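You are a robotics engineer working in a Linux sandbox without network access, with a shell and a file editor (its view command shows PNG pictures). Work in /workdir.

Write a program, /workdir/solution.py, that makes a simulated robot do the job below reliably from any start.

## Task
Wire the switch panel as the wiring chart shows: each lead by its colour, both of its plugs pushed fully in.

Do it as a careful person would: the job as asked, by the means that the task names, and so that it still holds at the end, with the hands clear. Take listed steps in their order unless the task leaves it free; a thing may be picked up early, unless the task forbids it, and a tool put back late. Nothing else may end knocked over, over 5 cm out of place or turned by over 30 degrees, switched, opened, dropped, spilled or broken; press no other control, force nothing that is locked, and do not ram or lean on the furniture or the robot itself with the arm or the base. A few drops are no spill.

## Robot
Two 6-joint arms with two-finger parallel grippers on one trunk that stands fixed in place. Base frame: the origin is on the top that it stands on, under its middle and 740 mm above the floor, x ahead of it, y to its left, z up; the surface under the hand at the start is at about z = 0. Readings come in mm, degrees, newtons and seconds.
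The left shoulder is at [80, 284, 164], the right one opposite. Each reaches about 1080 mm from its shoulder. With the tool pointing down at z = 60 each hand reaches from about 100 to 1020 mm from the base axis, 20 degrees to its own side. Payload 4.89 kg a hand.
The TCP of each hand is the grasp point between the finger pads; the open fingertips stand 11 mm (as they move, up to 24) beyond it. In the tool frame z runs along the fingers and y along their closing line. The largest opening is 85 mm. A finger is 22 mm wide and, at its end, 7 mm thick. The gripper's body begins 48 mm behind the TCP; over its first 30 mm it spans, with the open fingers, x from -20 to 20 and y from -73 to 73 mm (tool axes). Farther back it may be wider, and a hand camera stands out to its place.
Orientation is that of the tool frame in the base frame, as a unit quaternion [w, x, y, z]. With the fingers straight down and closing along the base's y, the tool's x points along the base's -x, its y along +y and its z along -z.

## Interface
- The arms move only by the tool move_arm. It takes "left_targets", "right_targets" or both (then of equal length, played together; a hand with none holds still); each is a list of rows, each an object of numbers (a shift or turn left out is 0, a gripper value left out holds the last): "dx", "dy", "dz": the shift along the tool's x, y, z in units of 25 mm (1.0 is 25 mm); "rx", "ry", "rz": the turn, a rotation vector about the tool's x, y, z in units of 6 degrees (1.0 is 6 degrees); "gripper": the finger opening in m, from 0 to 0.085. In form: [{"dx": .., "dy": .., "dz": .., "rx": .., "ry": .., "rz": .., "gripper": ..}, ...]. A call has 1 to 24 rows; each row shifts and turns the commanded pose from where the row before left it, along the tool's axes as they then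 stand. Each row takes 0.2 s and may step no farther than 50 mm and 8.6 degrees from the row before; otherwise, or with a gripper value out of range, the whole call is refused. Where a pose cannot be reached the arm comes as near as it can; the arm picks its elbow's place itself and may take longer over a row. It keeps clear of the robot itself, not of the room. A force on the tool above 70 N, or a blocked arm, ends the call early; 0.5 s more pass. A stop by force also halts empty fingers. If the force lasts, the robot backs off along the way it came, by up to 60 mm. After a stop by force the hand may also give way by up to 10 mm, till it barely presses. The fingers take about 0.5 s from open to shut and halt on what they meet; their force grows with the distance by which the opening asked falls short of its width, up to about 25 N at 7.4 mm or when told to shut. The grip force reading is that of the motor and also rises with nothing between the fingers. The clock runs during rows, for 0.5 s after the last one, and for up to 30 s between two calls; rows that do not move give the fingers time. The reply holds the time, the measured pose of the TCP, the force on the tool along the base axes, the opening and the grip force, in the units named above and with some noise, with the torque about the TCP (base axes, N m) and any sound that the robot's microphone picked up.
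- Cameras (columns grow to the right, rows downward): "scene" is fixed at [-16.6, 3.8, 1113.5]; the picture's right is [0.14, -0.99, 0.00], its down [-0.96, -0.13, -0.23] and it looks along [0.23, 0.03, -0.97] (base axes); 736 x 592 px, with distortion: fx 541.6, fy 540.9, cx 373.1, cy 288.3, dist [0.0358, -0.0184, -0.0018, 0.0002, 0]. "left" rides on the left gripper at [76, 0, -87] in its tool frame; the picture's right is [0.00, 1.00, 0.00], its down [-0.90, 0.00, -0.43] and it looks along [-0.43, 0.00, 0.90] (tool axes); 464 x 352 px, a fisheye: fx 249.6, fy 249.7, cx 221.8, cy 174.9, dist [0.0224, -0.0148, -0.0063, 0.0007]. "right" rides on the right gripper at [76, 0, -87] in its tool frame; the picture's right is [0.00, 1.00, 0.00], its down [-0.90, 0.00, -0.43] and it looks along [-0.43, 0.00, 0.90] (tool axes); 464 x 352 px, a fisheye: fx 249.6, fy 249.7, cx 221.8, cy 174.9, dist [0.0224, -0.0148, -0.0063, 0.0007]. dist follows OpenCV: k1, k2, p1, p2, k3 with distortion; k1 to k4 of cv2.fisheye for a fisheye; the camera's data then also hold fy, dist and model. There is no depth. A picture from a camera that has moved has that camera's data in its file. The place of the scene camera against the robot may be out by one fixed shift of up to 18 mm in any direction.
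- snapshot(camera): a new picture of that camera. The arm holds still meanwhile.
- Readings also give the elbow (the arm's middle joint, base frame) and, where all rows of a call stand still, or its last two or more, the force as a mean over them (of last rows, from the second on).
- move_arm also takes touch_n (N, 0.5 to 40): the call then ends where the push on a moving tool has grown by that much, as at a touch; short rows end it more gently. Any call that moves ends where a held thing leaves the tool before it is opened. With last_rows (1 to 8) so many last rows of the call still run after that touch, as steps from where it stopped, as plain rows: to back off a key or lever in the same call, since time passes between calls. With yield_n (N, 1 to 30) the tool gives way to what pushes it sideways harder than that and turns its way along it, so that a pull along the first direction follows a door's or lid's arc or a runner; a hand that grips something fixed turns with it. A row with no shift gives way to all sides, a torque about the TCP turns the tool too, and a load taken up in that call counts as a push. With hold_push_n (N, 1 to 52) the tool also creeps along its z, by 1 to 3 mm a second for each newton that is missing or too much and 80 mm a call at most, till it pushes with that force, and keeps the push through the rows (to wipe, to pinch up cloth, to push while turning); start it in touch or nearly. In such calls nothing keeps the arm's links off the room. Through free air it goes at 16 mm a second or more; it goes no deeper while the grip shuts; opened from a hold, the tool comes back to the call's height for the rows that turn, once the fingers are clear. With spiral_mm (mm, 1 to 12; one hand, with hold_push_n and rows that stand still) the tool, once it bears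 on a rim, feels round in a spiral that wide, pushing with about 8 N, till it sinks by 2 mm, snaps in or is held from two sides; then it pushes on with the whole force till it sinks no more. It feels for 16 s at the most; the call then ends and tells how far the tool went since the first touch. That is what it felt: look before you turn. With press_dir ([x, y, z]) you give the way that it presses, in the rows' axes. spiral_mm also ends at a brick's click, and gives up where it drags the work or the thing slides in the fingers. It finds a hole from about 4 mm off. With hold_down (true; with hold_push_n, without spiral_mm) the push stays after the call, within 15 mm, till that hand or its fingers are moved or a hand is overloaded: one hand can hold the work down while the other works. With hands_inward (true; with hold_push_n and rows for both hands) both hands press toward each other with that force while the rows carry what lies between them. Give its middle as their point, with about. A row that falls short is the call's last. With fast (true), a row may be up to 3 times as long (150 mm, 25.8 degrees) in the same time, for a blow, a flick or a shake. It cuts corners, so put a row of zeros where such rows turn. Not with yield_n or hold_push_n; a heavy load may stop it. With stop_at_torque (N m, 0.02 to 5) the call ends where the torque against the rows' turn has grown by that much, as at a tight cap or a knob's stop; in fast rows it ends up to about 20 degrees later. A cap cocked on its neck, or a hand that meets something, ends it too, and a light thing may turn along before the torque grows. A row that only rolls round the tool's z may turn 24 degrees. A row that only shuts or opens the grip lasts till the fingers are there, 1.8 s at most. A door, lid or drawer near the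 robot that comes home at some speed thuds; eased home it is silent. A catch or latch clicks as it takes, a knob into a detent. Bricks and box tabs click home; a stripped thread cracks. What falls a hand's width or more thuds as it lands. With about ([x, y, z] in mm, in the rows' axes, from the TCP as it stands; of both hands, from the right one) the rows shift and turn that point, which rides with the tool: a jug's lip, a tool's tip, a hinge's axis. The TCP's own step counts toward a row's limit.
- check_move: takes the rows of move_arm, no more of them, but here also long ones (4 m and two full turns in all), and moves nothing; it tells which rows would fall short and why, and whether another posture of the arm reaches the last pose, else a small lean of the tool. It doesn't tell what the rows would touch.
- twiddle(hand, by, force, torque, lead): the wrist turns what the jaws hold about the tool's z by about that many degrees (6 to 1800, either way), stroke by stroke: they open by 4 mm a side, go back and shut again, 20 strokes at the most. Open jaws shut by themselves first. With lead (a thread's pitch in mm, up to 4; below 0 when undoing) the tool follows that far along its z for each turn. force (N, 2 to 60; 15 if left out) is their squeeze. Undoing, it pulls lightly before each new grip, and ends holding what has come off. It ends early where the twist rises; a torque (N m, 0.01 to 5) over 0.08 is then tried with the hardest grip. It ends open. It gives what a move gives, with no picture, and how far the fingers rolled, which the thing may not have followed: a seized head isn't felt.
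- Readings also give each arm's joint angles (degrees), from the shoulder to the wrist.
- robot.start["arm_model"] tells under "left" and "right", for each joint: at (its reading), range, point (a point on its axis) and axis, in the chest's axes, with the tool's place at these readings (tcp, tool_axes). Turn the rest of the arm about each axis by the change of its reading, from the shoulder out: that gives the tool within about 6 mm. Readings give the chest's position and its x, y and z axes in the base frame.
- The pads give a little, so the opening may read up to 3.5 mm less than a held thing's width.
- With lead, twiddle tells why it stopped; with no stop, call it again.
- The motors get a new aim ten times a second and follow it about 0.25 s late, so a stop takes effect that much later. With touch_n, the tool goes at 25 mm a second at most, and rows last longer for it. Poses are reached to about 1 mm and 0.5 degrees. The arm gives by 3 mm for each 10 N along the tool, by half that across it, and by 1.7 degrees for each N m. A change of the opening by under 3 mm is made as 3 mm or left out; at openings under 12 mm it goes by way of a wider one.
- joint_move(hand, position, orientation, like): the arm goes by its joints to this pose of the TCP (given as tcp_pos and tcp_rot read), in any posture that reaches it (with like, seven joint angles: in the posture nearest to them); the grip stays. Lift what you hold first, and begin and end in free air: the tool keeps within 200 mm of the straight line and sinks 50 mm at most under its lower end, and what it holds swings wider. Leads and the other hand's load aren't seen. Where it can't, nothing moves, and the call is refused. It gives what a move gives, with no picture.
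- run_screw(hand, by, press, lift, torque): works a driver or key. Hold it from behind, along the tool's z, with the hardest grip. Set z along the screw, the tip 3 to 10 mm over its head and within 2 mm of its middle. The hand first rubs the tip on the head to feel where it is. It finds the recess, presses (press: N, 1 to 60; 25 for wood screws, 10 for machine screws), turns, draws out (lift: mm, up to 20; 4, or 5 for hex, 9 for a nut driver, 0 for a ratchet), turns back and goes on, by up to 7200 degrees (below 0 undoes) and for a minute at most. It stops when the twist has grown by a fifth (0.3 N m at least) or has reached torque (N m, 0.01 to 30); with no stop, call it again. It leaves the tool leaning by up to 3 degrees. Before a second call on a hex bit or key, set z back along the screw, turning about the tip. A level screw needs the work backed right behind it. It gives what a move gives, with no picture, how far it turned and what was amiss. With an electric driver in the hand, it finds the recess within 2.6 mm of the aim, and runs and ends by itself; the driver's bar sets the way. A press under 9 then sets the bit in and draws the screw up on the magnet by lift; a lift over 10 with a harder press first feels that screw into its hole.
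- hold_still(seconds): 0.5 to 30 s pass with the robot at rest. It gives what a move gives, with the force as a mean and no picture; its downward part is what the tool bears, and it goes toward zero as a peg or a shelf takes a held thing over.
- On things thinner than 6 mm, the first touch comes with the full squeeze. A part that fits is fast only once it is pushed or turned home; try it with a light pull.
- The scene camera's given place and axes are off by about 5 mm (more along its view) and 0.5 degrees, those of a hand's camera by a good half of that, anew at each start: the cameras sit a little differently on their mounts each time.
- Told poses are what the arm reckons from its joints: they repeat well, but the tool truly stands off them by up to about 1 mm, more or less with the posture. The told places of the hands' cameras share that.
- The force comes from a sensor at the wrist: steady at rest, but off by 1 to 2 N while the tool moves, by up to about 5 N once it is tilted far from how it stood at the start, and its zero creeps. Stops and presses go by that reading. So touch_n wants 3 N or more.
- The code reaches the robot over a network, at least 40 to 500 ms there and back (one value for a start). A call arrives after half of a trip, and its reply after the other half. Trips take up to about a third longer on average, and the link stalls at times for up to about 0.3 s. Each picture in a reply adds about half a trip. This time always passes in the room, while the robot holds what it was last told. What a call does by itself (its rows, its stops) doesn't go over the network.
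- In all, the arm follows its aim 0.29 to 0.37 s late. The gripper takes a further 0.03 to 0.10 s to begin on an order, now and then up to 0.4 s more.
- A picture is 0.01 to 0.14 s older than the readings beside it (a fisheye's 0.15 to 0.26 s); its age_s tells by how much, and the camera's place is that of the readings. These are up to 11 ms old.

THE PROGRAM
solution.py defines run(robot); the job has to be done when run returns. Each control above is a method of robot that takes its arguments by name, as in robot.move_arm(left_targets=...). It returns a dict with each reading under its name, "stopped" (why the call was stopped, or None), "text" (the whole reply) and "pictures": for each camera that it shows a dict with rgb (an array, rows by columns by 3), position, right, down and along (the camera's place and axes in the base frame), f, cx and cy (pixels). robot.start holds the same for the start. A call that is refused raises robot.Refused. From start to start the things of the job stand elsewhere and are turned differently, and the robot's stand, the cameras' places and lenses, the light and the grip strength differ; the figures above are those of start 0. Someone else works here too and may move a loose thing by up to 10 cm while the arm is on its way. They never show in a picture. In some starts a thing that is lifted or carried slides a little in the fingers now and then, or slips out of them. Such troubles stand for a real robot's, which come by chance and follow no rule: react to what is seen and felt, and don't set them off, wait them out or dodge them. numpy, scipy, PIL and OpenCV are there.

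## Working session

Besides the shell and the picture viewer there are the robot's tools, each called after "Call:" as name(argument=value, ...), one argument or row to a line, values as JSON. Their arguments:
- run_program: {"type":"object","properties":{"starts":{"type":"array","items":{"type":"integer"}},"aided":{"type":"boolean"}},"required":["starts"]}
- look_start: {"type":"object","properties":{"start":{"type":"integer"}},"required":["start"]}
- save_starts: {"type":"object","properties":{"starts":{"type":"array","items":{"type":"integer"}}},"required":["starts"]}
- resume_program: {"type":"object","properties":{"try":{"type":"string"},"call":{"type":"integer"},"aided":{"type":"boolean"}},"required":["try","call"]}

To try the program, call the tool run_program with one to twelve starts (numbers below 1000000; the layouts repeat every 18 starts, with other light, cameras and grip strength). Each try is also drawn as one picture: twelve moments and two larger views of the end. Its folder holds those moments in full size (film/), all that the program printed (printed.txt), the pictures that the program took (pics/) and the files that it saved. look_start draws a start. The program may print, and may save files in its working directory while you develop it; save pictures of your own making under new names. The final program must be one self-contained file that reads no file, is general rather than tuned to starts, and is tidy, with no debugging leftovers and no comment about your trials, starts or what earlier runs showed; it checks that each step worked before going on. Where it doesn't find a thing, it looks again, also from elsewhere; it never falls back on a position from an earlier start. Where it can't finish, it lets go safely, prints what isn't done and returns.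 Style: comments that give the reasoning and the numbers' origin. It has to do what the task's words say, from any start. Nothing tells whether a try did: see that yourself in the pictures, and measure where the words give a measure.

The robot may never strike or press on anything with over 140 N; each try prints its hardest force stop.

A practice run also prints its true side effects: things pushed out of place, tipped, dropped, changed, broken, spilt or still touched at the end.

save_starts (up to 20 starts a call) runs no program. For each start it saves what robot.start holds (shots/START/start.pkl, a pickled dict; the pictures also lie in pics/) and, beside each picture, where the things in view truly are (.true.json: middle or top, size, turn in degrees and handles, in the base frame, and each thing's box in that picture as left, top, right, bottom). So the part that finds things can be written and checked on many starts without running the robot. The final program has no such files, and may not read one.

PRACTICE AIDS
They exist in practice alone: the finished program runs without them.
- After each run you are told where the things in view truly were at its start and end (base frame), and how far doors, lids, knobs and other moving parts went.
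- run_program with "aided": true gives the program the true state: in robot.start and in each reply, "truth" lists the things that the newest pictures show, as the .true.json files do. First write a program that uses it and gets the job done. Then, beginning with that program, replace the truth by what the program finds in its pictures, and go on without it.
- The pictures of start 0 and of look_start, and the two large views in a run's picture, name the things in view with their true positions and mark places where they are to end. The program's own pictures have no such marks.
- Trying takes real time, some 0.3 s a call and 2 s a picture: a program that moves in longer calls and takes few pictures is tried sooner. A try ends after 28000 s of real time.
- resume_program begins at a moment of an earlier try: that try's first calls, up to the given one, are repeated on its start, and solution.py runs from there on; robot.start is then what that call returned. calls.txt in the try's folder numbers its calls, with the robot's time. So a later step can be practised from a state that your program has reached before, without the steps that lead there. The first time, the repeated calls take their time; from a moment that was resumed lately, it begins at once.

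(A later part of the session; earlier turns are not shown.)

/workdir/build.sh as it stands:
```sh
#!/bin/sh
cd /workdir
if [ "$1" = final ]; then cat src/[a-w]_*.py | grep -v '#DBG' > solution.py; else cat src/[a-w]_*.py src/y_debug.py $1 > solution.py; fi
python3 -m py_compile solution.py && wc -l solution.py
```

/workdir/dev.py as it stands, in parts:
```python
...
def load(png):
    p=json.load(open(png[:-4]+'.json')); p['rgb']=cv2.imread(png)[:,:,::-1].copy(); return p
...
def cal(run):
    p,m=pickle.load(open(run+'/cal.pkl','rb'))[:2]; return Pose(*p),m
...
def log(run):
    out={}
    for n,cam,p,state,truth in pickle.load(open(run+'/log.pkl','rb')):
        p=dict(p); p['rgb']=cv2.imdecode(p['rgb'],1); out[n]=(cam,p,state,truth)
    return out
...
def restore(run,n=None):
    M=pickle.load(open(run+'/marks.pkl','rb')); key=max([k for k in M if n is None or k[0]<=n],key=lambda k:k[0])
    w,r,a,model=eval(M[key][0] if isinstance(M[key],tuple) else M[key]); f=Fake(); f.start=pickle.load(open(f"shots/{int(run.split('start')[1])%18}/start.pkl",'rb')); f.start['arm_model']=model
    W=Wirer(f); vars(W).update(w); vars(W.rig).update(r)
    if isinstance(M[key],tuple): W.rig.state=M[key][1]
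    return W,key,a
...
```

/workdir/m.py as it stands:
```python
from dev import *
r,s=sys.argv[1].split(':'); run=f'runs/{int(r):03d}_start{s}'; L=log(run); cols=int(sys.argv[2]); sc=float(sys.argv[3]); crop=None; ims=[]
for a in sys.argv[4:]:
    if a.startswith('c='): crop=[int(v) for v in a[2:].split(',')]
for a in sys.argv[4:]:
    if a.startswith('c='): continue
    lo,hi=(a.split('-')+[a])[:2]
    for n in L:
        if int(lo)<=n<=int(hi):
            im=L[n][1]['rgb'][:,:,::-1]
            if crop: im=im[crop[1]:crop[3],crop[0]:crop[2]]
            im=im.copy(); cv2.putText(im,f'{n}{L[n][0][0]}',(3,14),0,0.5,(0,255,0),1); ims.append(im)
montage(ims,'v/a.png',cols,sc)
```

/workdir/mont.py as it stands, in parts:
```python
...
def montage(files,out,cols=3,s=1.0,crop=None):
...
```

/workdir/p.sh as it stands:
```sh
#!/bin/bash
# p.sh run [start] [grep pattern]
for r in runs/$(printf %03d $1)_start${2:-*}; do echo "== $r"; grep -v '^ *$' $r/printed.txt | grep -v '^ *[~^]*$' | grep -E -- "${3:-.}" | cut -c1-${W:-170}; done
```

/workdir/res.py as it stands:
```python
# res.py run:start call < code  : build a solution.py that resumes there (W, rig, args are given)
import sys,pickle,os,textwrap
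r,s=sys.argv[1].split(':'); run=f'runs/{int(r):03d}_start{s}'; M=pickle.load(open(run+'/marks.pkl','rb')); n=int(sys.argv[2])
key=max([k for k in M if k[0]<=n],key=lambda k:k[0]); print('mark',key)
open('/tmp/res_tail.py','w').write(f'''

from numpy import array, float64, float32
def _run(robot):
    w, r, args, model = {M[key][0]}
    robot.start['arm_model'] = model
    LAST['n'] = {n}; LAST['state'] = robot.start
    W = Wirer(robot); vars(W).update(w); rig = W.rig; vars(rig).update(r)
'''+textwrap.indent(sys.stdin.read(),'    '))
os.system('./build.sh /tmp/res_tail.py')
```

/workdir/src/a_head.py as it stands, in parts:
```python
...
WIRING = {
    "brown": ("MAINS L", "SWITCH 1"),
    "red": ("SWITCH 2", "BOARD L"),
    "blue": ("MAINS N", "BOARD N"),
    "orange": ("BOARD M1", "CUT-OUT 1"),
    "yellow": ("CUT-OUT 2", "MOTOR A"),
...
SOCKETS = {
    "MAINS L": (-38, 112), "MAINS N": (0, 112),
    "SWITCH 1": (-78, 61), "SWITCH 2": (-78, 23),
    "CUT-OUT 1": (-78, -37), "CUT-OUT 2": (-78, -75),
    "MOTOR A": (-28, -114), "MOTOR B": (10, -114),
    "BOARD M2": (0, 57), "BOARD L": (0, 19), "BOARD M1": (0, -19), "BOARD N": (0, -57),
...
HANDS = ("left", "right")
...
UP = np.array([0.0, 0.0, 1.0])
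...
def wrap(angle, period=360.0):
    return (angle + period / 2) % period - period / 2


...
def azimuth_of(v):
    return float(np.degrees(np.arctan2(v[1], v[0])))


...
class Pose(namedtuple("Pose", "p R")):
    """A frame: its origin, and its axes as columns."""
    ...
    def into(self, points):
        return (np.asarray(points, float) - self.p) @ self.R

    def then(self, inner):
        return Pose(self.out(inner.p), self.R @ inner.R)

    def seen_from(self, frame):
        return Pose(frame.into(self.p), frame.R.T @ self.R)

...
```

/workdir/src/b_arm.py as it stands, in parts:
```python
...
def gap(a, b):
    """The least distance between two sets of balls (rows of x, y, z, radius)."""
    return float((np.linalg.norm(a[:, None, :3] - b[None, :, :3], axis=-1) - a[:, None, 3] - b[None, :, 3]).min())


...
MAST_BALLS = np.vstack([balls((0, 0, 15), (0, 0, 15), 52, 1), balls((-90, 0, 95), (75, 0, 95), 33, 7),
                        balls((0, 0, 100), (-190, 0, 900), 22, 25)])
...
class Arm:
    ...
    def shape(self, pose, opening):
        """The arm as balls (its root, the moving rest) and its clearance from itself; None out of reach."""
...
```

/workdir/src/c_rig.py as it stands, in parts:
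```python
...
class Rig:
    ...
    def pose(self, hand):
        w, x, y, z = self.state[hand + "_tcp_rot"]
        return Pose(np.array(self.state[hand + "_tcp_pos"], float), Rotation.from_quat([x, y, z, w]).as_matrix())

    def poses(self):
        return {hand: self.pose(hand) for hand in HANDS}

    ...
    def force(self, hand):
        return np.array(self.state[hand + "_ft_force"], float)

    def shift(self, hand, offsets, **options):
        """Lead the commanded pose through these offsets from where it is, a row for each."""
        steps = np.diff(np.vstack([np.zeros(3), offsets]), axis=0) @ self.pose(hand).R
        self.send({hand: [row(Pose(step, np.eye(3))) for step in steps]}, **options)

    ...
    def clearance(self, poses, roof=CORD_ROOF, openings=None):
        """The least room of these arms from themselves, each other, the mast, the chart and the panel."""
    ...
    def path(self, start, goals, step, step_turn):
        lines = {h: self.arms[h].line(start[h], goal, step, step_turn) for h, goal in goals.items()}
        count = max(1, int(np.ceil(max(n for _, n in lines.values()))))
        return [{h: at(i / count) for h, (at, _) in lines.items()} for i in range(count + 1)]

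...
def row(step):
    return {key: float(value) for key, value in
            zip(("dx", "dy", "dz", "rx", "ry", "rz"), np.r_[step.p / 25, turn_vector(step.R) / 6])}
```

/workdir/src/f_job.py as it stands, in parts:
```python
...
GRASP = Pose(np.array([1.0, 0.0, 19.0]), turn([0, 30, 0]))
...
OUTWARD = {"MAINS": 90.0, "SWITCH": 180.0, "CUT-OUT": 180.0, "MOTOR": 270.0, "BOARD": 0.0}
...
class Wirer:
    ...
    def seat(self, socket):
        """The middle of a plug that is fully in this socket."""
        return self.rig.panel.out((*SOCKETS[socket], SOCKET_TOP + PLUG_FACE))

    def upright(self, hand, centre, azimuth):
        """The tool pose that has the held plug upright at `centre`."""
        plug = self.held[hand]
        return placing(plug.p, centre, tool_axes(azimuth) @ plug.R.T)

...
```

View /workdir/start0/pics/000_scene.png

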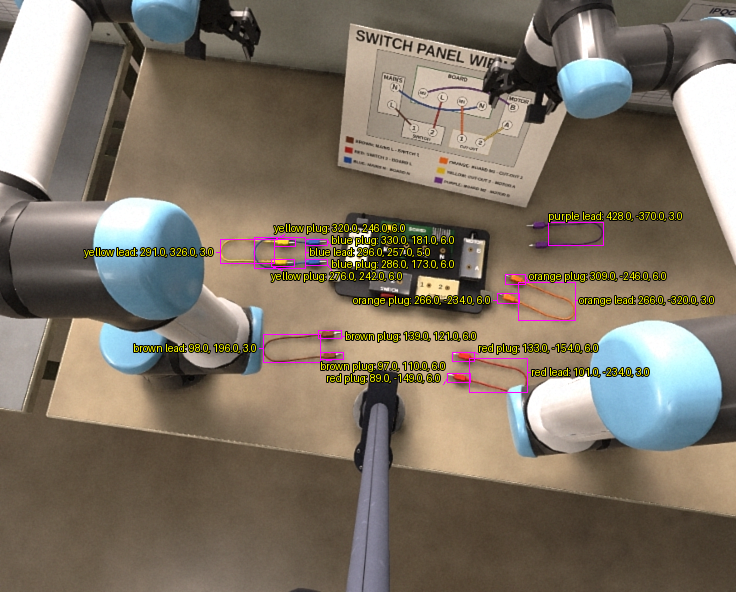

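```bash
cd /workdir && W=200 ./p.sh 13 1 | tail -42 | cut -c1-130 && tail -16 runs/013_start1/calls.txt | cut -c1-100 && python3 m.py 13:1 2 1.6 560-600
```

```text
#452 catch right ([15.0 10.0 0.0] [0.20 -0.05 -0.98])
#452   fit [15.3 8.7 -0.1] [0.19 -0.02 -0.98] 44.78 0.05 TRUE d=[0.47 -0.66 -0.90] tilt 11 yaw 129.0
#455   fit [15.2 8.4 -0.1] [0.19 -0.00 -0.98] 39.32 0.08 TRUE d=[0.57 -0.33 -0.93] tilt 11 yaw 129.0
#457   fit [15.3 8.5 -0.1] [0.19 -0.00 -0.98] 40.47 0.07 TRUE d=[0.54 -0.46 -0.93] tilt 11 yaw 129.0
#460   width 11.80 [0.6 -0.2 18.4] TRUE d=[0.54 -0.46 -0.93] tilt 11 yaw 129.0
#460 carry 21.50 (SWITCH 2 BOARD L) (-155.00 0.00) 40.14
#465 plug_in left SWITCH 2 -155.02 [0.77 0.22 0.00] TRUE d=[0.2 0.1 -1.0] tilt 1 yaw 25.0
#470     start [0.6 0.0 9.5] [-0.4 1.7 6.4]
#471     press [0.32 -0.08 0.16] [-1.4 8.3 22.5] (snap)
#472     press [0.29 -0.12 0.14] [-1.6 8.4 22.2] (snap)
#475   in True [-0.1 -1.7 3.0] TRUE d=[0.52 0.17 -0.38] tilt 1 yaw 25.0
#476 plug_in right BOARD L -0.16 [0.11 -0.15 0.00] TRUE d=[1.2 0.5 -1.0] tilt 1 yaw 180.0
#481     start [-0.6 -0.4 7.8] [-1.7 -3.5 4.9]
#482     press [-0.15 -0.21 0.46] [-5.0 -5.8 21.7] (snap)
#483     press [-0.15 -0.21 0.46] [-4.9 -5.7 22.3] (snap)
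#486   in True [-0.3 0.1 3.2] TRUE d=[0.51 0.05 -0.38] tilt 0 yaw -180.0
#494 pick orange ((25.64 right [272.5 -282.2 6.0] 108.00)) (0.00 0.00)
#500   width 11.80
#501 station (42.33 [400.0 -285.0 140.0])
#513 catch left ([5.0 -2.5 -2.5] [0.03 -0.10 -0.99])
#513   fit [5.0 -2.1 1.0] [0.04 -0.07 -1.00] 77.42 0.04 TRUE d=[0.97 -0.82 -0.96] tilt 4 yaw -105.0
#516   fit [5.0 -2.3 0.8] [0.03 -0.06 -1.00] 73.75 0.05 TRUE d=[0.98 -0.60 -0.77] tilt 4 yaw -105.0
#518   fit [4.9 -2.3 0.8] [0.03 -0.06 -1.00] 73.63 0.05 TRUE d=[1.1 -0.6 -0.8] tilt 4 yaw -105.0
#521   width 11.80 [1.2 -0.1 19.2] TRUE d=[0.05 0.36 -0.77] tilt 3 yaw -107.0
#521 hand_over 72.23
#534 catch right ([0.0 2.5 -2.5] [-0.10 0.01 -0.99])
#534   fit [0.71 0.51 0.20] [-0.08 -0.02 -1.00] 77.25 0.06 TRUE d=[0.37 -0.44 -0.21] tilt 5 yaw 87.0
#537   fit [0.76 0.55 0.14] [-0.08 0.01 -1.00] 82.83 0.06 TRUE d=[0.33 -0.51 -0.14] tilt 5 yaw 87.0
#539   fit [0.75 0.52 0.17] [-0.09 0.00 -1.00] 87.17 0.06 TRUE d=[0.34 -0.47 -0.18] tilt 5 yaw 87.0
#542   width 11.80 [1.3 0.3 18.8] TRUE d=[0.34 -0.47 -0.18] tilt 5 yaw 87.0
#542 carry 24.00 (BOARD M1 CUT-OUT 1) (0.00 180.00) 38.67
#547 plug_in left BOARD M1 -0.16 [-1.0 1.1 -0.0] TRUE d=[0.0 0.3 -1.1] tilt 0 yaw -180.0
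#552     start [0.3 -0.1 9.7] [-0.4 0.7 5.8]
#553     press [0.51 -0.01 0.12] [-4.6 4.7 20.8] (snap)
#554     press [0.51 -0.11 0.12] [-4.4 4.6 20.8] (snap)
#557   in True [2.6 -0.6 2.3] TRUE d=[0.45 0.05 -0.38] tilt 0 yaw 180.0
#558 plug_in right CUT-OUT 1 -179.87 0 TRUE d=[-0.63 0.59 -0.49] tilt 1 yaw 0.0
#563     start [0.6 -0.1 9.3] [2.3 -2.6 6.3]
#564     press [0.46 -0.24 0.06] [0.3 -5.0 19.8] (snap)
#565     press [0.46 -0.27 0.06] [0.0 -5.2 20.2] (snap)
#568   in True [3.2 -1.6 2.6] TRUE d=[0.42 0.17 -0.38] tilt 1 yaw 0.0
end at 1004.9 
567 979.1 s move_arm
568 979.2 s snapshot
569 980.8 s move_arm
570 984.5 s move_arm
571 984.6 s snapshot
572 984.7 s snapshot
573 986.1 s move_arm
574 990.5 s move_arm
575 990.6 s snapshot
576 994.0 s move_arm
577 994.0 s snapshot
578 998.1 s move_arm
579 998.2 s snapshot
580 1001.6 s move_arm
581 1001.6 s snapshot
582 1004.9 s move_arm
```

View /workdir/v/a.png

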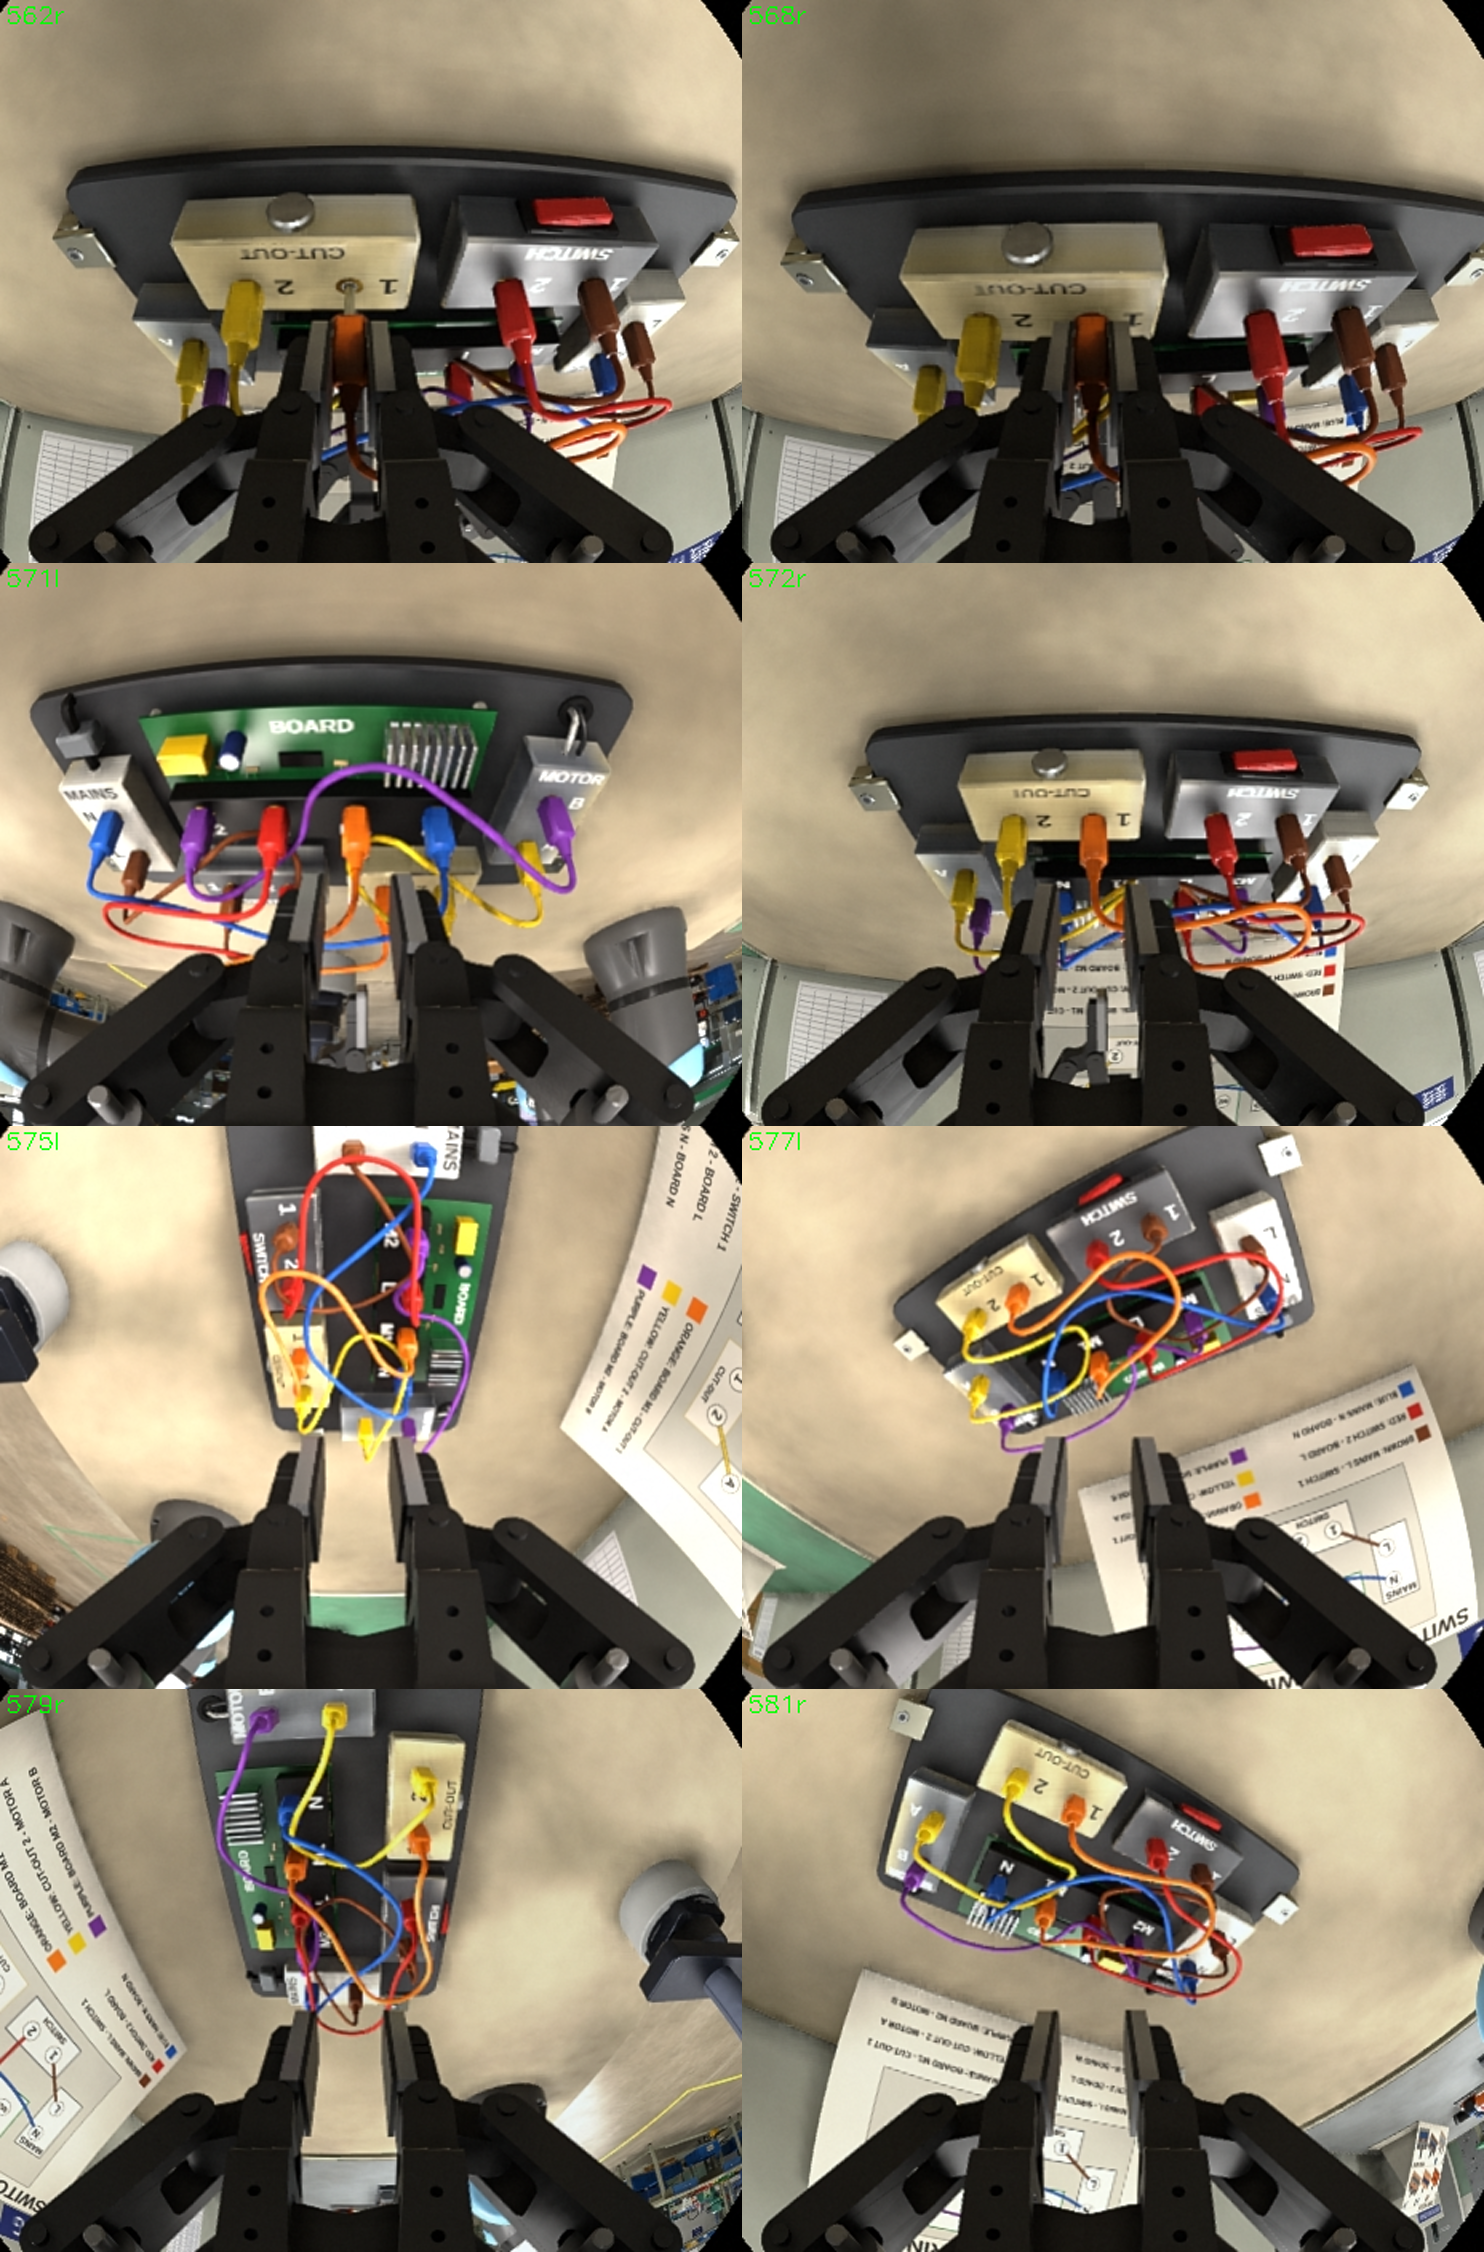

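```bash
cd /workdir && ls shots | sort -n | tr '\n' ' ' && ls shots/0 shots/0/pics && python3 - <<'E'
import json,glob
for n in sorted(int(d.split('/')[1]) for d in glob.glob('shots/*')):
    T=json.load(open(glob.glob(f'shots/{n}/pics/*scene.true.json')[0])); T=T['things'] if isinstance(T,dict) else T
    print(n,[(t['name'],t.get('centre') or t.get('top'),t.get('yaw')) for t in T if 'plug' not in t['name'] and 'lead' not in t['name']])
E
```

```text
0 1 2 3 4 5 6 7 8 9 10 11 12 13 14 15 16 17 shots/0:
pics
start.pkl

shots/0/pics:
000_left.json
000_left.png
000_left.true.json
000_right.json
000_right.png
000_right.true.json
000_scene.json
000_scene.png
000_scene.true.json
0 []
1 []
2 []
3 []
4 []
5 []
6 []
7 []
8 []
9 []
10 [('wiring chart', [586.0, -116.0, 133.0], -84.0)]
11 []
12 []
13 []
14 []
15 []
16 []
17 []
```

```bash
cd /workdir && head -c 900 shots/15/pics/000_scene.true.json; echo; for f in t1.py t2.py t3.py; do echo "-- $f"; head -c 700 $f; done; python3 - <<'E'
import pickle,glob
from dev import *
seen={}
for r in sorted(glob.glob('runs/*/cal.pkl')):
    c=pickle.load(open(r,'rb'))
    if len(c)==3: seen[int(r.split('start')[1].split('/')[0])]=c
for n,c in sorted(seen.items()):
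    p=Pose(*c[0]); ch=Pose(*c[2]); print(n,p.p,round(azimuth_of(p.R[:,0]),1),p.into(ch.p),round(azimuth_of(ch.seen_from(p).R[:,0]),1))
E
```

```text
{"time_s": 0.0, "things": [{"name": "brown lead", "centre": [29.0, 243.0, 3.0], "corners": [[44.0, 179.0, 6.0], [81.0, 203.0, 6.0], [16.0, 292.0, 2.0], [-7.0, 276.0, 2.0]], "top_z": 6.0, "box": [206, 395, 276, 447]}, {"name": "brown plug", "centre": [56.0, 162.0, 6.0], "size": [12.0, 12.0, 46.0], "yaw": -54.0, "tilt": 90, "foot_top_z": [0.0, 12.0], "box": [275, 405, 300, 420]}, {"name": "brown plug", "centre": [92.0, 186.0, 6.0], "size": [12.0, 12.0, 46.0], "yaw": -62.0, "tilt": 90, "foot_top_z": [0.0, 12.0], "box": [263, 381, 288, 396]}, {"name": "red lead", "centre": [86.0, -245.0, 3.0], "corners": [[95.0, -293.0, 2.0], [123.0, -278.0, 2.0], [73.0, -180.0, 6.0], [35.0, -202.0, 6.0]], "top_z": 6.0, "box": [490, 389, 556, 440]}, {"name": "red plug", "centre": [25.0, -184.0, 6.0], "size": [12.0, 12.0, 46.0], "yaw": -60.0, "tilt": 90, "foot_top_z": [0.0, 12.0], "box": [479, 438, 504, 452]}
-- t1.py
from lib0 import *
fs=[f'runs/002_start0/pics/{n:03d}_right.png' for n in (2,6,9,11,14,22)]+[f'runs/002_start0/pics/{n:03d}_left.png' for n in (25,27)]
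V=[View(load(f)) for f in fs]
names=['mainsL','mainsN','sw1','sw2','cut1','cut2','motA','motB','M2','L','M1','N']
px=np.array([(1060,171),(1055,223),(997,109),(941,106),(848,105),(792,107),(742,183),(746,235),(986,223),(933,222),(877,222),(821,222)],float); px[:,0]-=603; px/=1.3
P=V[1].hit(px,28); x=np.r_[P.ravel(),np.zeros(12)]
for it in range(3):
    obs=[]
    for a,v in enumerate(V):
        for b in range(12):
            Q,c=ring(v,x[3*b:3*b+3],8 if it==0 else 3)
            if c>0.6: obs.append((a,b,v.proj(Q),c))
    def res(x):
      -- t2.py
from lib0 import *
corr=np.array([-1.09,1.11,1.37,-0.36/57,0.35/57,-0.26/57])
v=View(load('runs/002_start0/pics/019_right.png'),corr)
ims=[]
for c,a,z in [((266,-234),(5,20),6),((309,-246),(6,20),6),((390.2,-292.6),(-.183,.983),6)]:
    a=unit([*a,0]); w=np.cross([0,0,1],a)
    g=np.arange(-35,35,0.07); h=np.arange(12,-12,-0.07)
    im=v.sample(np.array([*c,z])+g[None,:,None]*a+h[:,None,None]*w)[:,:,::-1].copy()
    for k in range(-30,35,5): x=int((k+35)/.07); cv2.putText(im,str(k),(x,12),0,.4,(255,0,0)); cv2.line(im,(x,0),(x,50),(255,0,0))
    ims.append(im)
A=np.vstack(ims)
p=cv2.imread('shots/7/pics/000_scene.png')[40:200,0:140]; q=cv2.imread('shots/10/pics/000_scene.png')[60:220,596:736]-- t3.py
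from lib0 import *
S={i:pickle.load(open(f'shots/{i}/start.pkl','rb')) for i in range(18)}
V={i:View(S[i]['pictures']['scene']) for i in S}
def ray(v,uv):
    K=np.array([[v.f[0],0,v.pp[0]],[0,v.f[1],v.pp[1]],[0,0,1]]); m=cv2.undistortPoints(np.array([[uv]],float),K,v.k)[0,0]; return v.R@np.r_[m,1]
SO=np.array([(-112,-38),(-112,0),(-61,-78),(-23,-78),(37,-78),(75,-78),(114,-28),(114,10),(-57,0),(-19,0),(19,0),(57,0)],float)
v=View(load('runs/002_start0/pics/002_right.png'))
g=np.arange(-150,150,2.); h=np.arange(-112,52,2.)
T=v.sample(np.stack(np.broadcast_arrays(341+h[:,None],-30+g[None],26),-1))
for i in S:
    best=(-1,)
    for th in range(-30,31):
        R=Rot.from_euler('z',th,degrees=0 [341.08 -29.8    0.96] -0.1 [148.95 -21.    -0.96] -5.9
1 [340.52 -30.05   0.38] 0.1 [184.57  52.76  -0.38] 1.4
2 [340.84 -29.85   0.02] 0.2 [133.07 -29.55  -0.02] -1.7
3 [340.75  19.61   2.  ] 0.1 [165.11 -90.86  -2.  ] 8.9
4 [341.14 -30.1    0.82] -0.1 [172.  36.   0.] -3.0
5 [340.29 -80.1    2.14] -0.1 [176.73 -15.66  -2.14] -1.4
15 [240.92 -29.93   1.64] -0.1 [170.19 -50.71  -1.64] -1.4
```

```bash
cd /workdir && python3 - <<'E'
from dev import *
ims=[]
for n in range(18):
    im=cv2.imread(f'shots/{n}/pics/000_scene.png')[0:480,130:690].copy(); cv2.putText(im,str(n),(5,40),0,1.4,(0,255,0),3); ims.append(im)
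montage(ims,'v/a.png',6,0.55)
E
```

```text
(no output)
```

View /workdir/v/a.png

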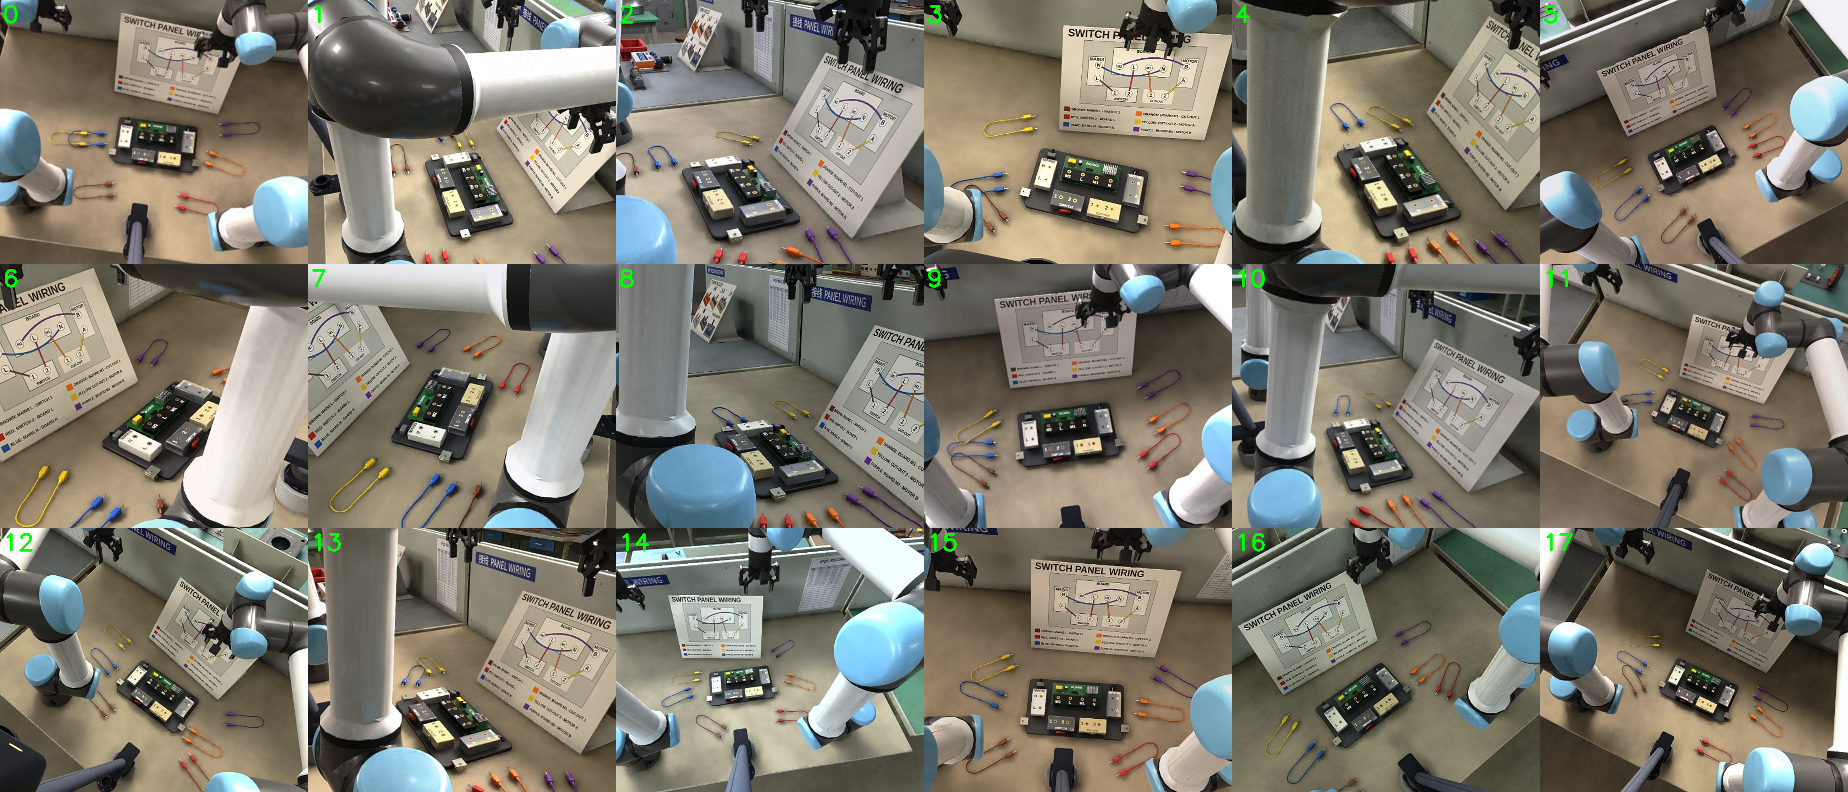

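```bash
cd /workdir && cat > t13.py <<'E'
from dev import *
W,key,a=restore('runs/013_start15',77); rig=W.rig; G=Pose(np.array([4.,0,20.5]),GRASP.R); W.held={h:G for h in HANDS}
rel=rig.chart.seen_from(rig.panel)
for px,py in ((241,-30),(241,-80),(241,20),(291,-30)):
    rig.panel=Pose(np.array([px,py,0.]),np.eye(3)); rig.chart=rig.panel.then(rel); print(px,py)
    AZ=range(0,360,15)
    P={(h,s,az):W.upright(h,W.seat(s),az) for h in HANDS for s in SOCKETS for az in AZ}
    one={k:rig.clearance({k[0]:p},0) for k,p in P.items()}
    for c in WIRING:
        o=[]
        for s1,s2 in itertools.permutations(WIRING[c]):
            for a1,a2 in itertools.product(AZ,AZ):
                if min(one['left',s1,a1],one['right',s2,a2])<3: continue
                r=rig.clearance({'left':P['left',s1,a1],'right':P['right',s2,a2]},0)
                sw=wrap(a1-OUTWARD[s1.split()[0]]),wrap(a2-OUTWARD[s2.split()[0]])
                o.append((round(min(r,25)-0.05*np.abs(sw).sum()),round(r),s1,a1,s2,a2))
        print('  ',c,sorted(o)[::-1][:2])
E
OMP_NUM_THREADS=1 python3 t13.py; W=220 ./p.sh 13 15 | sed -n 14,40p
```

```text
241 -30
   brown [(17, 25, 'MAINS L', 60, 'SWITCH 1', 315), (17, 24, 'MAINS L', 75, 'SWITCH 1', 300)]
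   red [(18, 26, 'BOARD L', 45, 'SWITCH 2', 285), (18, 25, 'BOARD L', 30, 'SWITCH 2', 285)]
   blue [(25, 38, 'MAINS N', 90, 'BOARD N', 0), (24, 38, 'MAINS N', 90, 'BOARD N', 345)]
   orange [(20, 34, 'CUT-OUT 1', 240, 'BOARD M1', 330), (19, 28, 'BOARD M1', 15, 'CUT-OUT 1', 285)]
   yellow [(23, 29, 'MOTOR A', 315, 'CUT-OUT 2', 180), (22, 29, 'MOTOR A', 330, 'CUT-OUT 2', 180)]
   purple [(24, 38, 'BOARD M2', 345, 'MOTOR B', 285), (24, 38, 'BOARD M2', 15, 'MOTOR B', 285)]
241 -80
   brown [(19, 28, 'MAINS L', 75, 'SWITCH 1', 285), (19, 24, 'MAINS L', 90, 'SWITCH 1', 285)]
   red [(21, 27, 'SWITCH 2', 240, 'BOARD L', 345), (20, 27, 'SWITCH 2', 240, 'BOARD L', 330)]
   blue [(25, 38, 'MAINS N', 90, 'BOARD N', 0), (24, 38, 'MAINS N', 120, 'BOARD N', 0)]
   orange [(25, 38, 'BOARD M1', 0, 'CUT-OUT 1', 180), (24, 38, 'BOARD M1', 345, 'CUT-OUT 1', 180)]
   yellow [(23, 26, 'MOTOR A', 315, 'CUT-OUT 2', 180), (22, 32, 'MOTOR A', 315, 'CUT-OUT 2', 165)]
   purple [(24, 38, 'BOARD M2', 345, 'MOTOR B', 285), (24, 38, 'BOARD M2', 15, 'MOTOR B', 285)]
241 20
   brown [(18, 25, 'MAINS L', 75, 'SWITCH 1', 300), (18, 21, 'SWITCH 1', 150, 'MAINS L', 45)]
   red [(20, 28, 'SWITCH 2', 90, 'BOARD L', 345), (20, 28, 'SWITCH 2', 90, 'BOARD L', 0)]
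   blue [(24, 38, 'MAINS N', 75, 'BOARD N', 345), (24, 38, 'MAINS N', 75, 'BOARD N', 15)]
   orange [(19, 28, 'BOARD M1', 15, 'CUT-OUT 1', 285), (18, 32, 'BOARD M1', 45, 'CUT-OUT 1', 285)]
   yellow [(13, 21, 'CUT-OUT 2', 60, 'MOTOR A', 315), (13, 21, 'CUT-OUT 2', 60, 'MOTOR A', 300)]
   purple [(25, 37, 'BOARD M2', 0, 'MOTOR B', 270), (24, 38, 'BOARD M2', 345, 'MOTOR B', 285)]
291 -30
   brown [(22, 33, 'MAINS L', 90, 'SWITCH 1', 240), (21, 33, 'MAINS L', 75, 'SWITCH 1', 240)]
   red [(23, 30, 'SWITCH 2', 225, 'BOARD L', 0), (23, 30, 'SWITCH 2', 135, 'BOARD L', 0)]
   blue [(25, 38, 'MAINS N', 90, 'BOARD N', 0), (24, 38, 'MAINS N', 120, 'BOARD N', 0)]
   orange [(24, 38, 'CUT-OUT 1', 210, 'BOARD M1', 0), (24, 38, 'BOARD M1', 345, 'CUT-OUT 1', 195)]
   yellow [(23, 29, 'MOTOR A', 315, 'CUT-OUT 2', 180), (22, 32, 'MOTOR A', 330, 'CUT-OUT 2', 180)]
   purple [(25, 38, 'BOARD M2', 0, 'MOTOR B', 270), (24, 38, 'BOARD M2', 345, 'MOTOR B', 285)]
#68   fit [-0.8 -1.3 1.8] [0.09 0.00 -1.00] 87.43 0.17 TRUE d=[-0.3 0.2 -1.8] tilt 5 yaw 85.0
#70   fit [-0.8 -1.4 1.7] [0.09 -0.01 -1.00] 89.60 0.15 TRUE d=[-0.3 0.3 -1.7] tilt 5 yaw 85.0
#73   width 12.00 [0.8 -0.4 19.1] TRUE d=[0.7 0.3 -1.7] tilt 6 yaw 90.0
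#73 carry -11.81 (MAINS L SWITCH 1) (90.00 -130.00) 6.43
#77 plug_in left MAINS L 89.89 [-0.37 -0.18 -0.00] TRUE d=[0.5 -0.2 -2.2] tilt 2 yaw 90.0
#82     start [-0.3 -1.1 11.3] [-0.7 -3.1 1.6]
#83     press [-0.3 -1.1 11.3] [0.3 -2.1 0.3] ()
#84     press [-0.3 -1.1 11.3] [0.1 -2.0 0.2] ()
#87   in False [-0.3 -1.1 0.4] TRUE d=[-0.2 -1.2 9.4] tilt 2 yaw 90.0
brown lead: the plug did not go into MAINS L
#89 hand_over 45.42
#102 catch left ([0.0 -10.0 0.0] [0.10 0.00 -0.99])
#102   fit [-0.3 -9.8 -0.0] [0.11 -0.06 -0.99] 2.99 0.07 TRUE d=[0.20 -0.21 -0.98] tilt 6 yaw 82.0
#105   fit [-0.3 -9.8 0.1] [0.10 -0.09 -0.99] 84.83 0.08 TRUE d=[0.2 -0.2 -1.1] tilt 6 yaw 82.0
#107   fit [-0.4 -9.7 0.1] [0.09 -0.07 -0.99] 82.51 0.10 TRUE d=[0.3 -0.3 -1.1] tilt 6 yaw 82.0
#110   width 12.00 [0.5 0.0 19.4] TRUE d=[0.3 -0.3 -2.1] tilt 6 yaw 82.0
#110 carry -11.81 (MAINS L SWITCH 1) (90.00 -130.00) 6.43
#114 plug_in left MAINS L 89.93 [-0.44 -0.06 -0.00] TRUE d=[0.5 -0.1 -1.8] tilt 1 yaw 90.0
#119     start [-0.1 -0.2 12.2] [0.20 -0.40 0.00]
#120     press [-0.1 -0.2 12.2] [0.80 0.60 -0.70] ()
#121     press [-0.1 -0.2 12.2] [0.90 0.80 -0.90] ()
#124   in False [0.20 -0.40 0.20] TRUE d=[-0.2 -0.2 10.4] tilt 1 yaw 90.0
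brown lead: the plug did not go into MAINS L
#126 hand_over 45.50
#139 catch left ([0.0 -10.0 2.5] [0.10 0.00 -0.99])
#139   fit [0.7 -11.0 -0.4] [0.12 -0.08 -0.99] 78.05 0.08 TRUE d=[0.2 0.1 -1.6] tilt 7 yaw 80.0
#142   fit [0.7 -11.2 -0.5] [0.12 -0.09 -0.99] 85.78 0.08 TRUE d=[0.2 0.3 -1.5] tilt 7 yaw 80.0
```

```bash
cd /workdir && python3 res.py 13:15 81 <<'E'
R=rig.pose('left').R
r=robot.check_move(left_targets=[row(Pose(-2*UP@R,np.eye(3)))]*8)
print(r['text']); print({k:v for k,v in r.items() if k not in('text','pictures','truth')})
print(rig.state['left_joint angles'], rig.state['right_joint angles'])
for h in HANDS:
    root,limbs,own=rig.arms[h].shape(rig.pose(h),12); print(h,own,gap(np.vstack([root,limbs]),MAST_BALLS))
print(rig.clearance(rig.poses(),0))
R=rig.pose('right').R
print(robot.check_move(right_targets=[row(Pose(-4*UP@R,np.eye(3)))]*10)['text'])
E
```

```text
1258 solution.py
mark (76, 'plug_in')
```

Call:
resume_program(
  try="013_start15",
  call=81,
  aided=true,
)

```text
start 15: the program crashed; ended at 148 s after 2 calls; force stops 0; side effects: sp brown a is still touched; sp brown b is still touched; picture: runs/014_start15/film.png
truly, at the start (base frame, mm): brown lead middle [29.0, 243.0, 3.0]; brown plug middle [56.0, 162.0, 6.0], turned -54.0 degrees; brown plug middle [92.0, 186.0, 6.0], turned -62.0 degrees; red lead middle [86.0, -245.0, 3.0]; red plug middle [25.0, -184.0, 6.0], turned -60.0 degrees; red plug middle [63.0, -162.0, 6.0], turned -58.0 degrees; blue lead middle [252.0, 299.0, 3.0]; blue plug middle [205.0, 227.0, 6.0], turned -106.0 degrees; blue plug middle [247.0, 213.0, 6.0], turned -111.0 degrees; orange lead middle [223.0, -325.0, 3.0]; orange plug middle [211.0, -240.0, 6.0], turned -103.0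 degrees; orange plug middle [255.0, -246.0, 6.0], turned -99.0 degrees; yellow lead middle [322.0, 273.0, 3.0]; yellow plug middle [340.0, 189.0, 6.0], turned -64.0 degrees; yellow plug middle [379.0, 209.0, 6.0], turned -69.0 degrees; purple lead middle [316.0, -376.0, 3.0]
truly, at the end (base frame, mm): brown lead middle [210.0, 49.0, 135.0]; brown plug middle [203.0, 83.0, 56.0], turned 91.0 degrees; brown plug middle [154.0, 22.0, 78.0], turned -130.0 degrees; red lead middle [86.0, -245.0, 3.0]; red plug middle [25.0, -184.0, 6.0], turned -60.0 degrees; red plug middle [63.0, -162.0, 6.0], turned -58.0 degrees; blue lead middle [252.0, 299.0, 3.0]; blue plug middle [205.0, 227.0, 6.0], turned -106.0 degrees; blue plug middle [247.0, 213.0, 6.0], turned -111.0 degrees; orange plug middle [255.0, -246.0, 6.0], turned -99.0 degrees; yellow lead middle [322.0, 273.0, 3.0]; yellow plug middle [340.0, 189.0, 6.0], turned -64.0 degrees; yellow plug middle [379.0, 209.0, 6.0], turned -69.0 degrees; purple lead middle [316.0, -376.0, 3.0]; purple plug middle [337.0, -292.0, 6.0], turned -124.0 degrees; purple plug middle [375.0, -313.0, 6.0], turned -121.0 degrees
every row is in reach
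{'stopped': None, 'every row is in reach': ''}
[23.3, -17.6, 0.0, 159.0, 154.2, 62.6, -63.2] [65.0, 2.0, 0.0, 145.0, 175.9, 97.4, 13.2]
left 22.110137618311995 98.05634125145471
right 78.38895313194965 5.888764849572013
5.888764849572013
every row is in reach
Traceback (most recent call last):
  File "solution.py", line 1209, in run
    print('end at', LAST['state']['time_s'], '\n' + ' ' * 3000)
                    ~~~~~~~~~~~~~^^^^^^^^^^
KeyError: 'time_s'
```

```bash
cd /workdir && sed -i "s/LAST\['state'\]\['time_s'\]/LAST['state'].get('time_s')/" src/y_debug.py && python3 res.py 13:15 81 <<'E'
print(model['left']['range'])
def show(): print(rig.pose('left').p, rig.state['left_joint angles'], rig.force('left'), [l[:150] for l in rig.state['text'].splitlines() if not l.startswith(('left', 'right', 'chest', 'time'))])
show()
for i in range(2):
    rig.shift('left',np.outer(np.linspace(1,4,4),-UP)); show()
rig.shift('right',np.outer(np.linspace(10,60,6),UP)); print(rig.pose('right').p)
for i in range(2):
    rig.shift('left',np.outer(np.linspace(1,4,4),-UP)); show()
E
```

```text
1257 solution.py
mark (76, 'plug_in')
```

Call:
resume_program(
  try="013_start15",
  call=81,
)

```text
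start 15: the program ran to its end; ended at 156 s after 5 calls; force stops 0; side effects: sp brown a is still touched; sp brown b is still touched; picture: runs/015_start15/film.png
truly, at the start (base frame, mm): brown lead middle [29.0, 243.0, 3.0]; brown plug middle [56.0, 162.0, 6.0], turned -54.0 degrees; brown plug middle [92.0, 186.0, 6.0], turned -62.0 degrees; red lead middle [86.0, -245.0, 3.0]; red plug middle [25.0, -184.0, 6.0], turned -60.0 degrees; red plug middle [63.0, -162.0, 6.0], turned -58.0 degrees; blue lead middle [252.0, 299.0, 3.0]; blue plug middle [205.0, 227.0, 6.0], turned -106.0 degrees; blue plug middle [247.0, 213.0, 6.0], turned -111.0 degrees; orange lead middle [223.0, -325.0, 3.0]; orange plug middle [211.0, -240.0, 6.0], turned -103.0 degrees; orange plug middle [255.0, -246.0, 6.0], turned -99.0 degrees; yellow lead middle [322.0, 273.0, 3.0]; yellow plug middle [340.0, 189.0, 6.0], turned -64.0 degrees; yellow plug middle [379.0, 209.0, 6.0], turned -69.0 degrees; purple lead middle [316.0, -376.0, 3.0]
truly, at the end (base frame, mm): brown lead middle [213.0, 59.0, 155.0]; brown plug middle [203.0, 81.0, 52.0], turned 90.0 degrees; brown plug middle [154.0, 22.0, 139.0], turned -130.0 degrees; red plug middle [25.0, -184.0, 6.0], turned -60.0 degrees; red plug middle [63.0, -162.0, 6.0], turned -58.0 degrees; blue plug middle [205.0, 227.0, 6.0], turned -106.0 degrees; blue plug middle [247.0, 213.0, 6.0], turned -111.0 degrees; orange plug middle [211.0, -240.0, 6.0], turned -103.0 degrees; orange plug middle [255.0, -246.0, 6.0], turned -99.0 degrees; yellow lead middle [322.0, 273.0, 3.0]; yellow plug middle [340.0, 189.0, 6.0], turned -64.0 degrees; yellow plug middle [379.0, 209.0, 6.0], turned -69.0 degrees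; purple lead middle [316.0, -376.0, 3.0]; purple plug middle [337.0, -292.0, 6.0], turned -124.0 degrees; purple plug middle [375.0, -313.0, 6.0], turned -121.0 degrees; wiring chart middle [512.0, -79.0, 133.0], turned -91.0 degrees
```

```bash
cd /workdir && W=330 ./p.sh 15; python3 - <<'E'
from dev import *
mx=[]
for run in glob.glob('runs/0*'):
    if os.path.exists(run+'/log.pkl'):
        for n,cam,p,s,t in pickle.load(open(run+'/log.pkl','rb')):
            for h in HANDS:
                if h+'_joint angles' in s: mx.append((s[h+'_joint angles'][3],run,n,h))
print(sorted(mx)[::-1][:12])
E
```

```text
== runs/015_start15
[[-170.0, 170.0], [-95.0, 112.0], [0.0, 0.0], [2.0, 164.0], [-66.0, 273.0], [-170.0, 170.0], [-175.0, 175.0]]
[203.2  91.3  75.7] [23.3, -17.6, 0.0, 159.0, 154.2, 62.6, -63.2] [ 0.9  0.6 -1.5] ['taken']
[203.   90.4  71.8] [23.3, -16.2, 0.0, 159.4, 156.1, 62.4, -63.2] [-0.4 -1.7  0.3] []
[203.   90.4  71.8] [23.3, -16.2, 0.0, 159.4, 156.2, 62.4, -63.2] [-0.3 -1.6  0.1] []
[149.3  15.3 159.1]
[203.   90.4  71.7] [23.3, -16.1, 0.0, 159.4, 156.2, 62.4, -63.2] [-0.1 -1.9 -0.2] []
[203.   90.4  71.6] [23.3, -16.1, 0.0, 159.4, 156.2, 62.4, -63.2] [-0.2 -1.9 -0.6] []
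end at 156.0 
[(159.5, 'runs/013_start15', 235, 'left'), (159.4, 'runs/013_start15', 229, 'left'), (159.4, 'runs/013_start15', 198, 'left'), (159.4, 'runs/013_start15', 161, 'left'), (159.3, 'runs/013_start15', 87, 'left'), (159.2, 'runs/013_start15', 275, 'left'), (159.1, 'runs/013_start15', 124, 'left'), (159.0, 'runs/013_start15', 192, 'left'), (159.0, 'runs/013_start15', 155, 'left'), (159.0, 'runs/013_start15', 81, 'left'), (158.9, 'runs/013_start15', 118, 'left'), (158.7, 'runs/013_start15', 266, 'left')]
```

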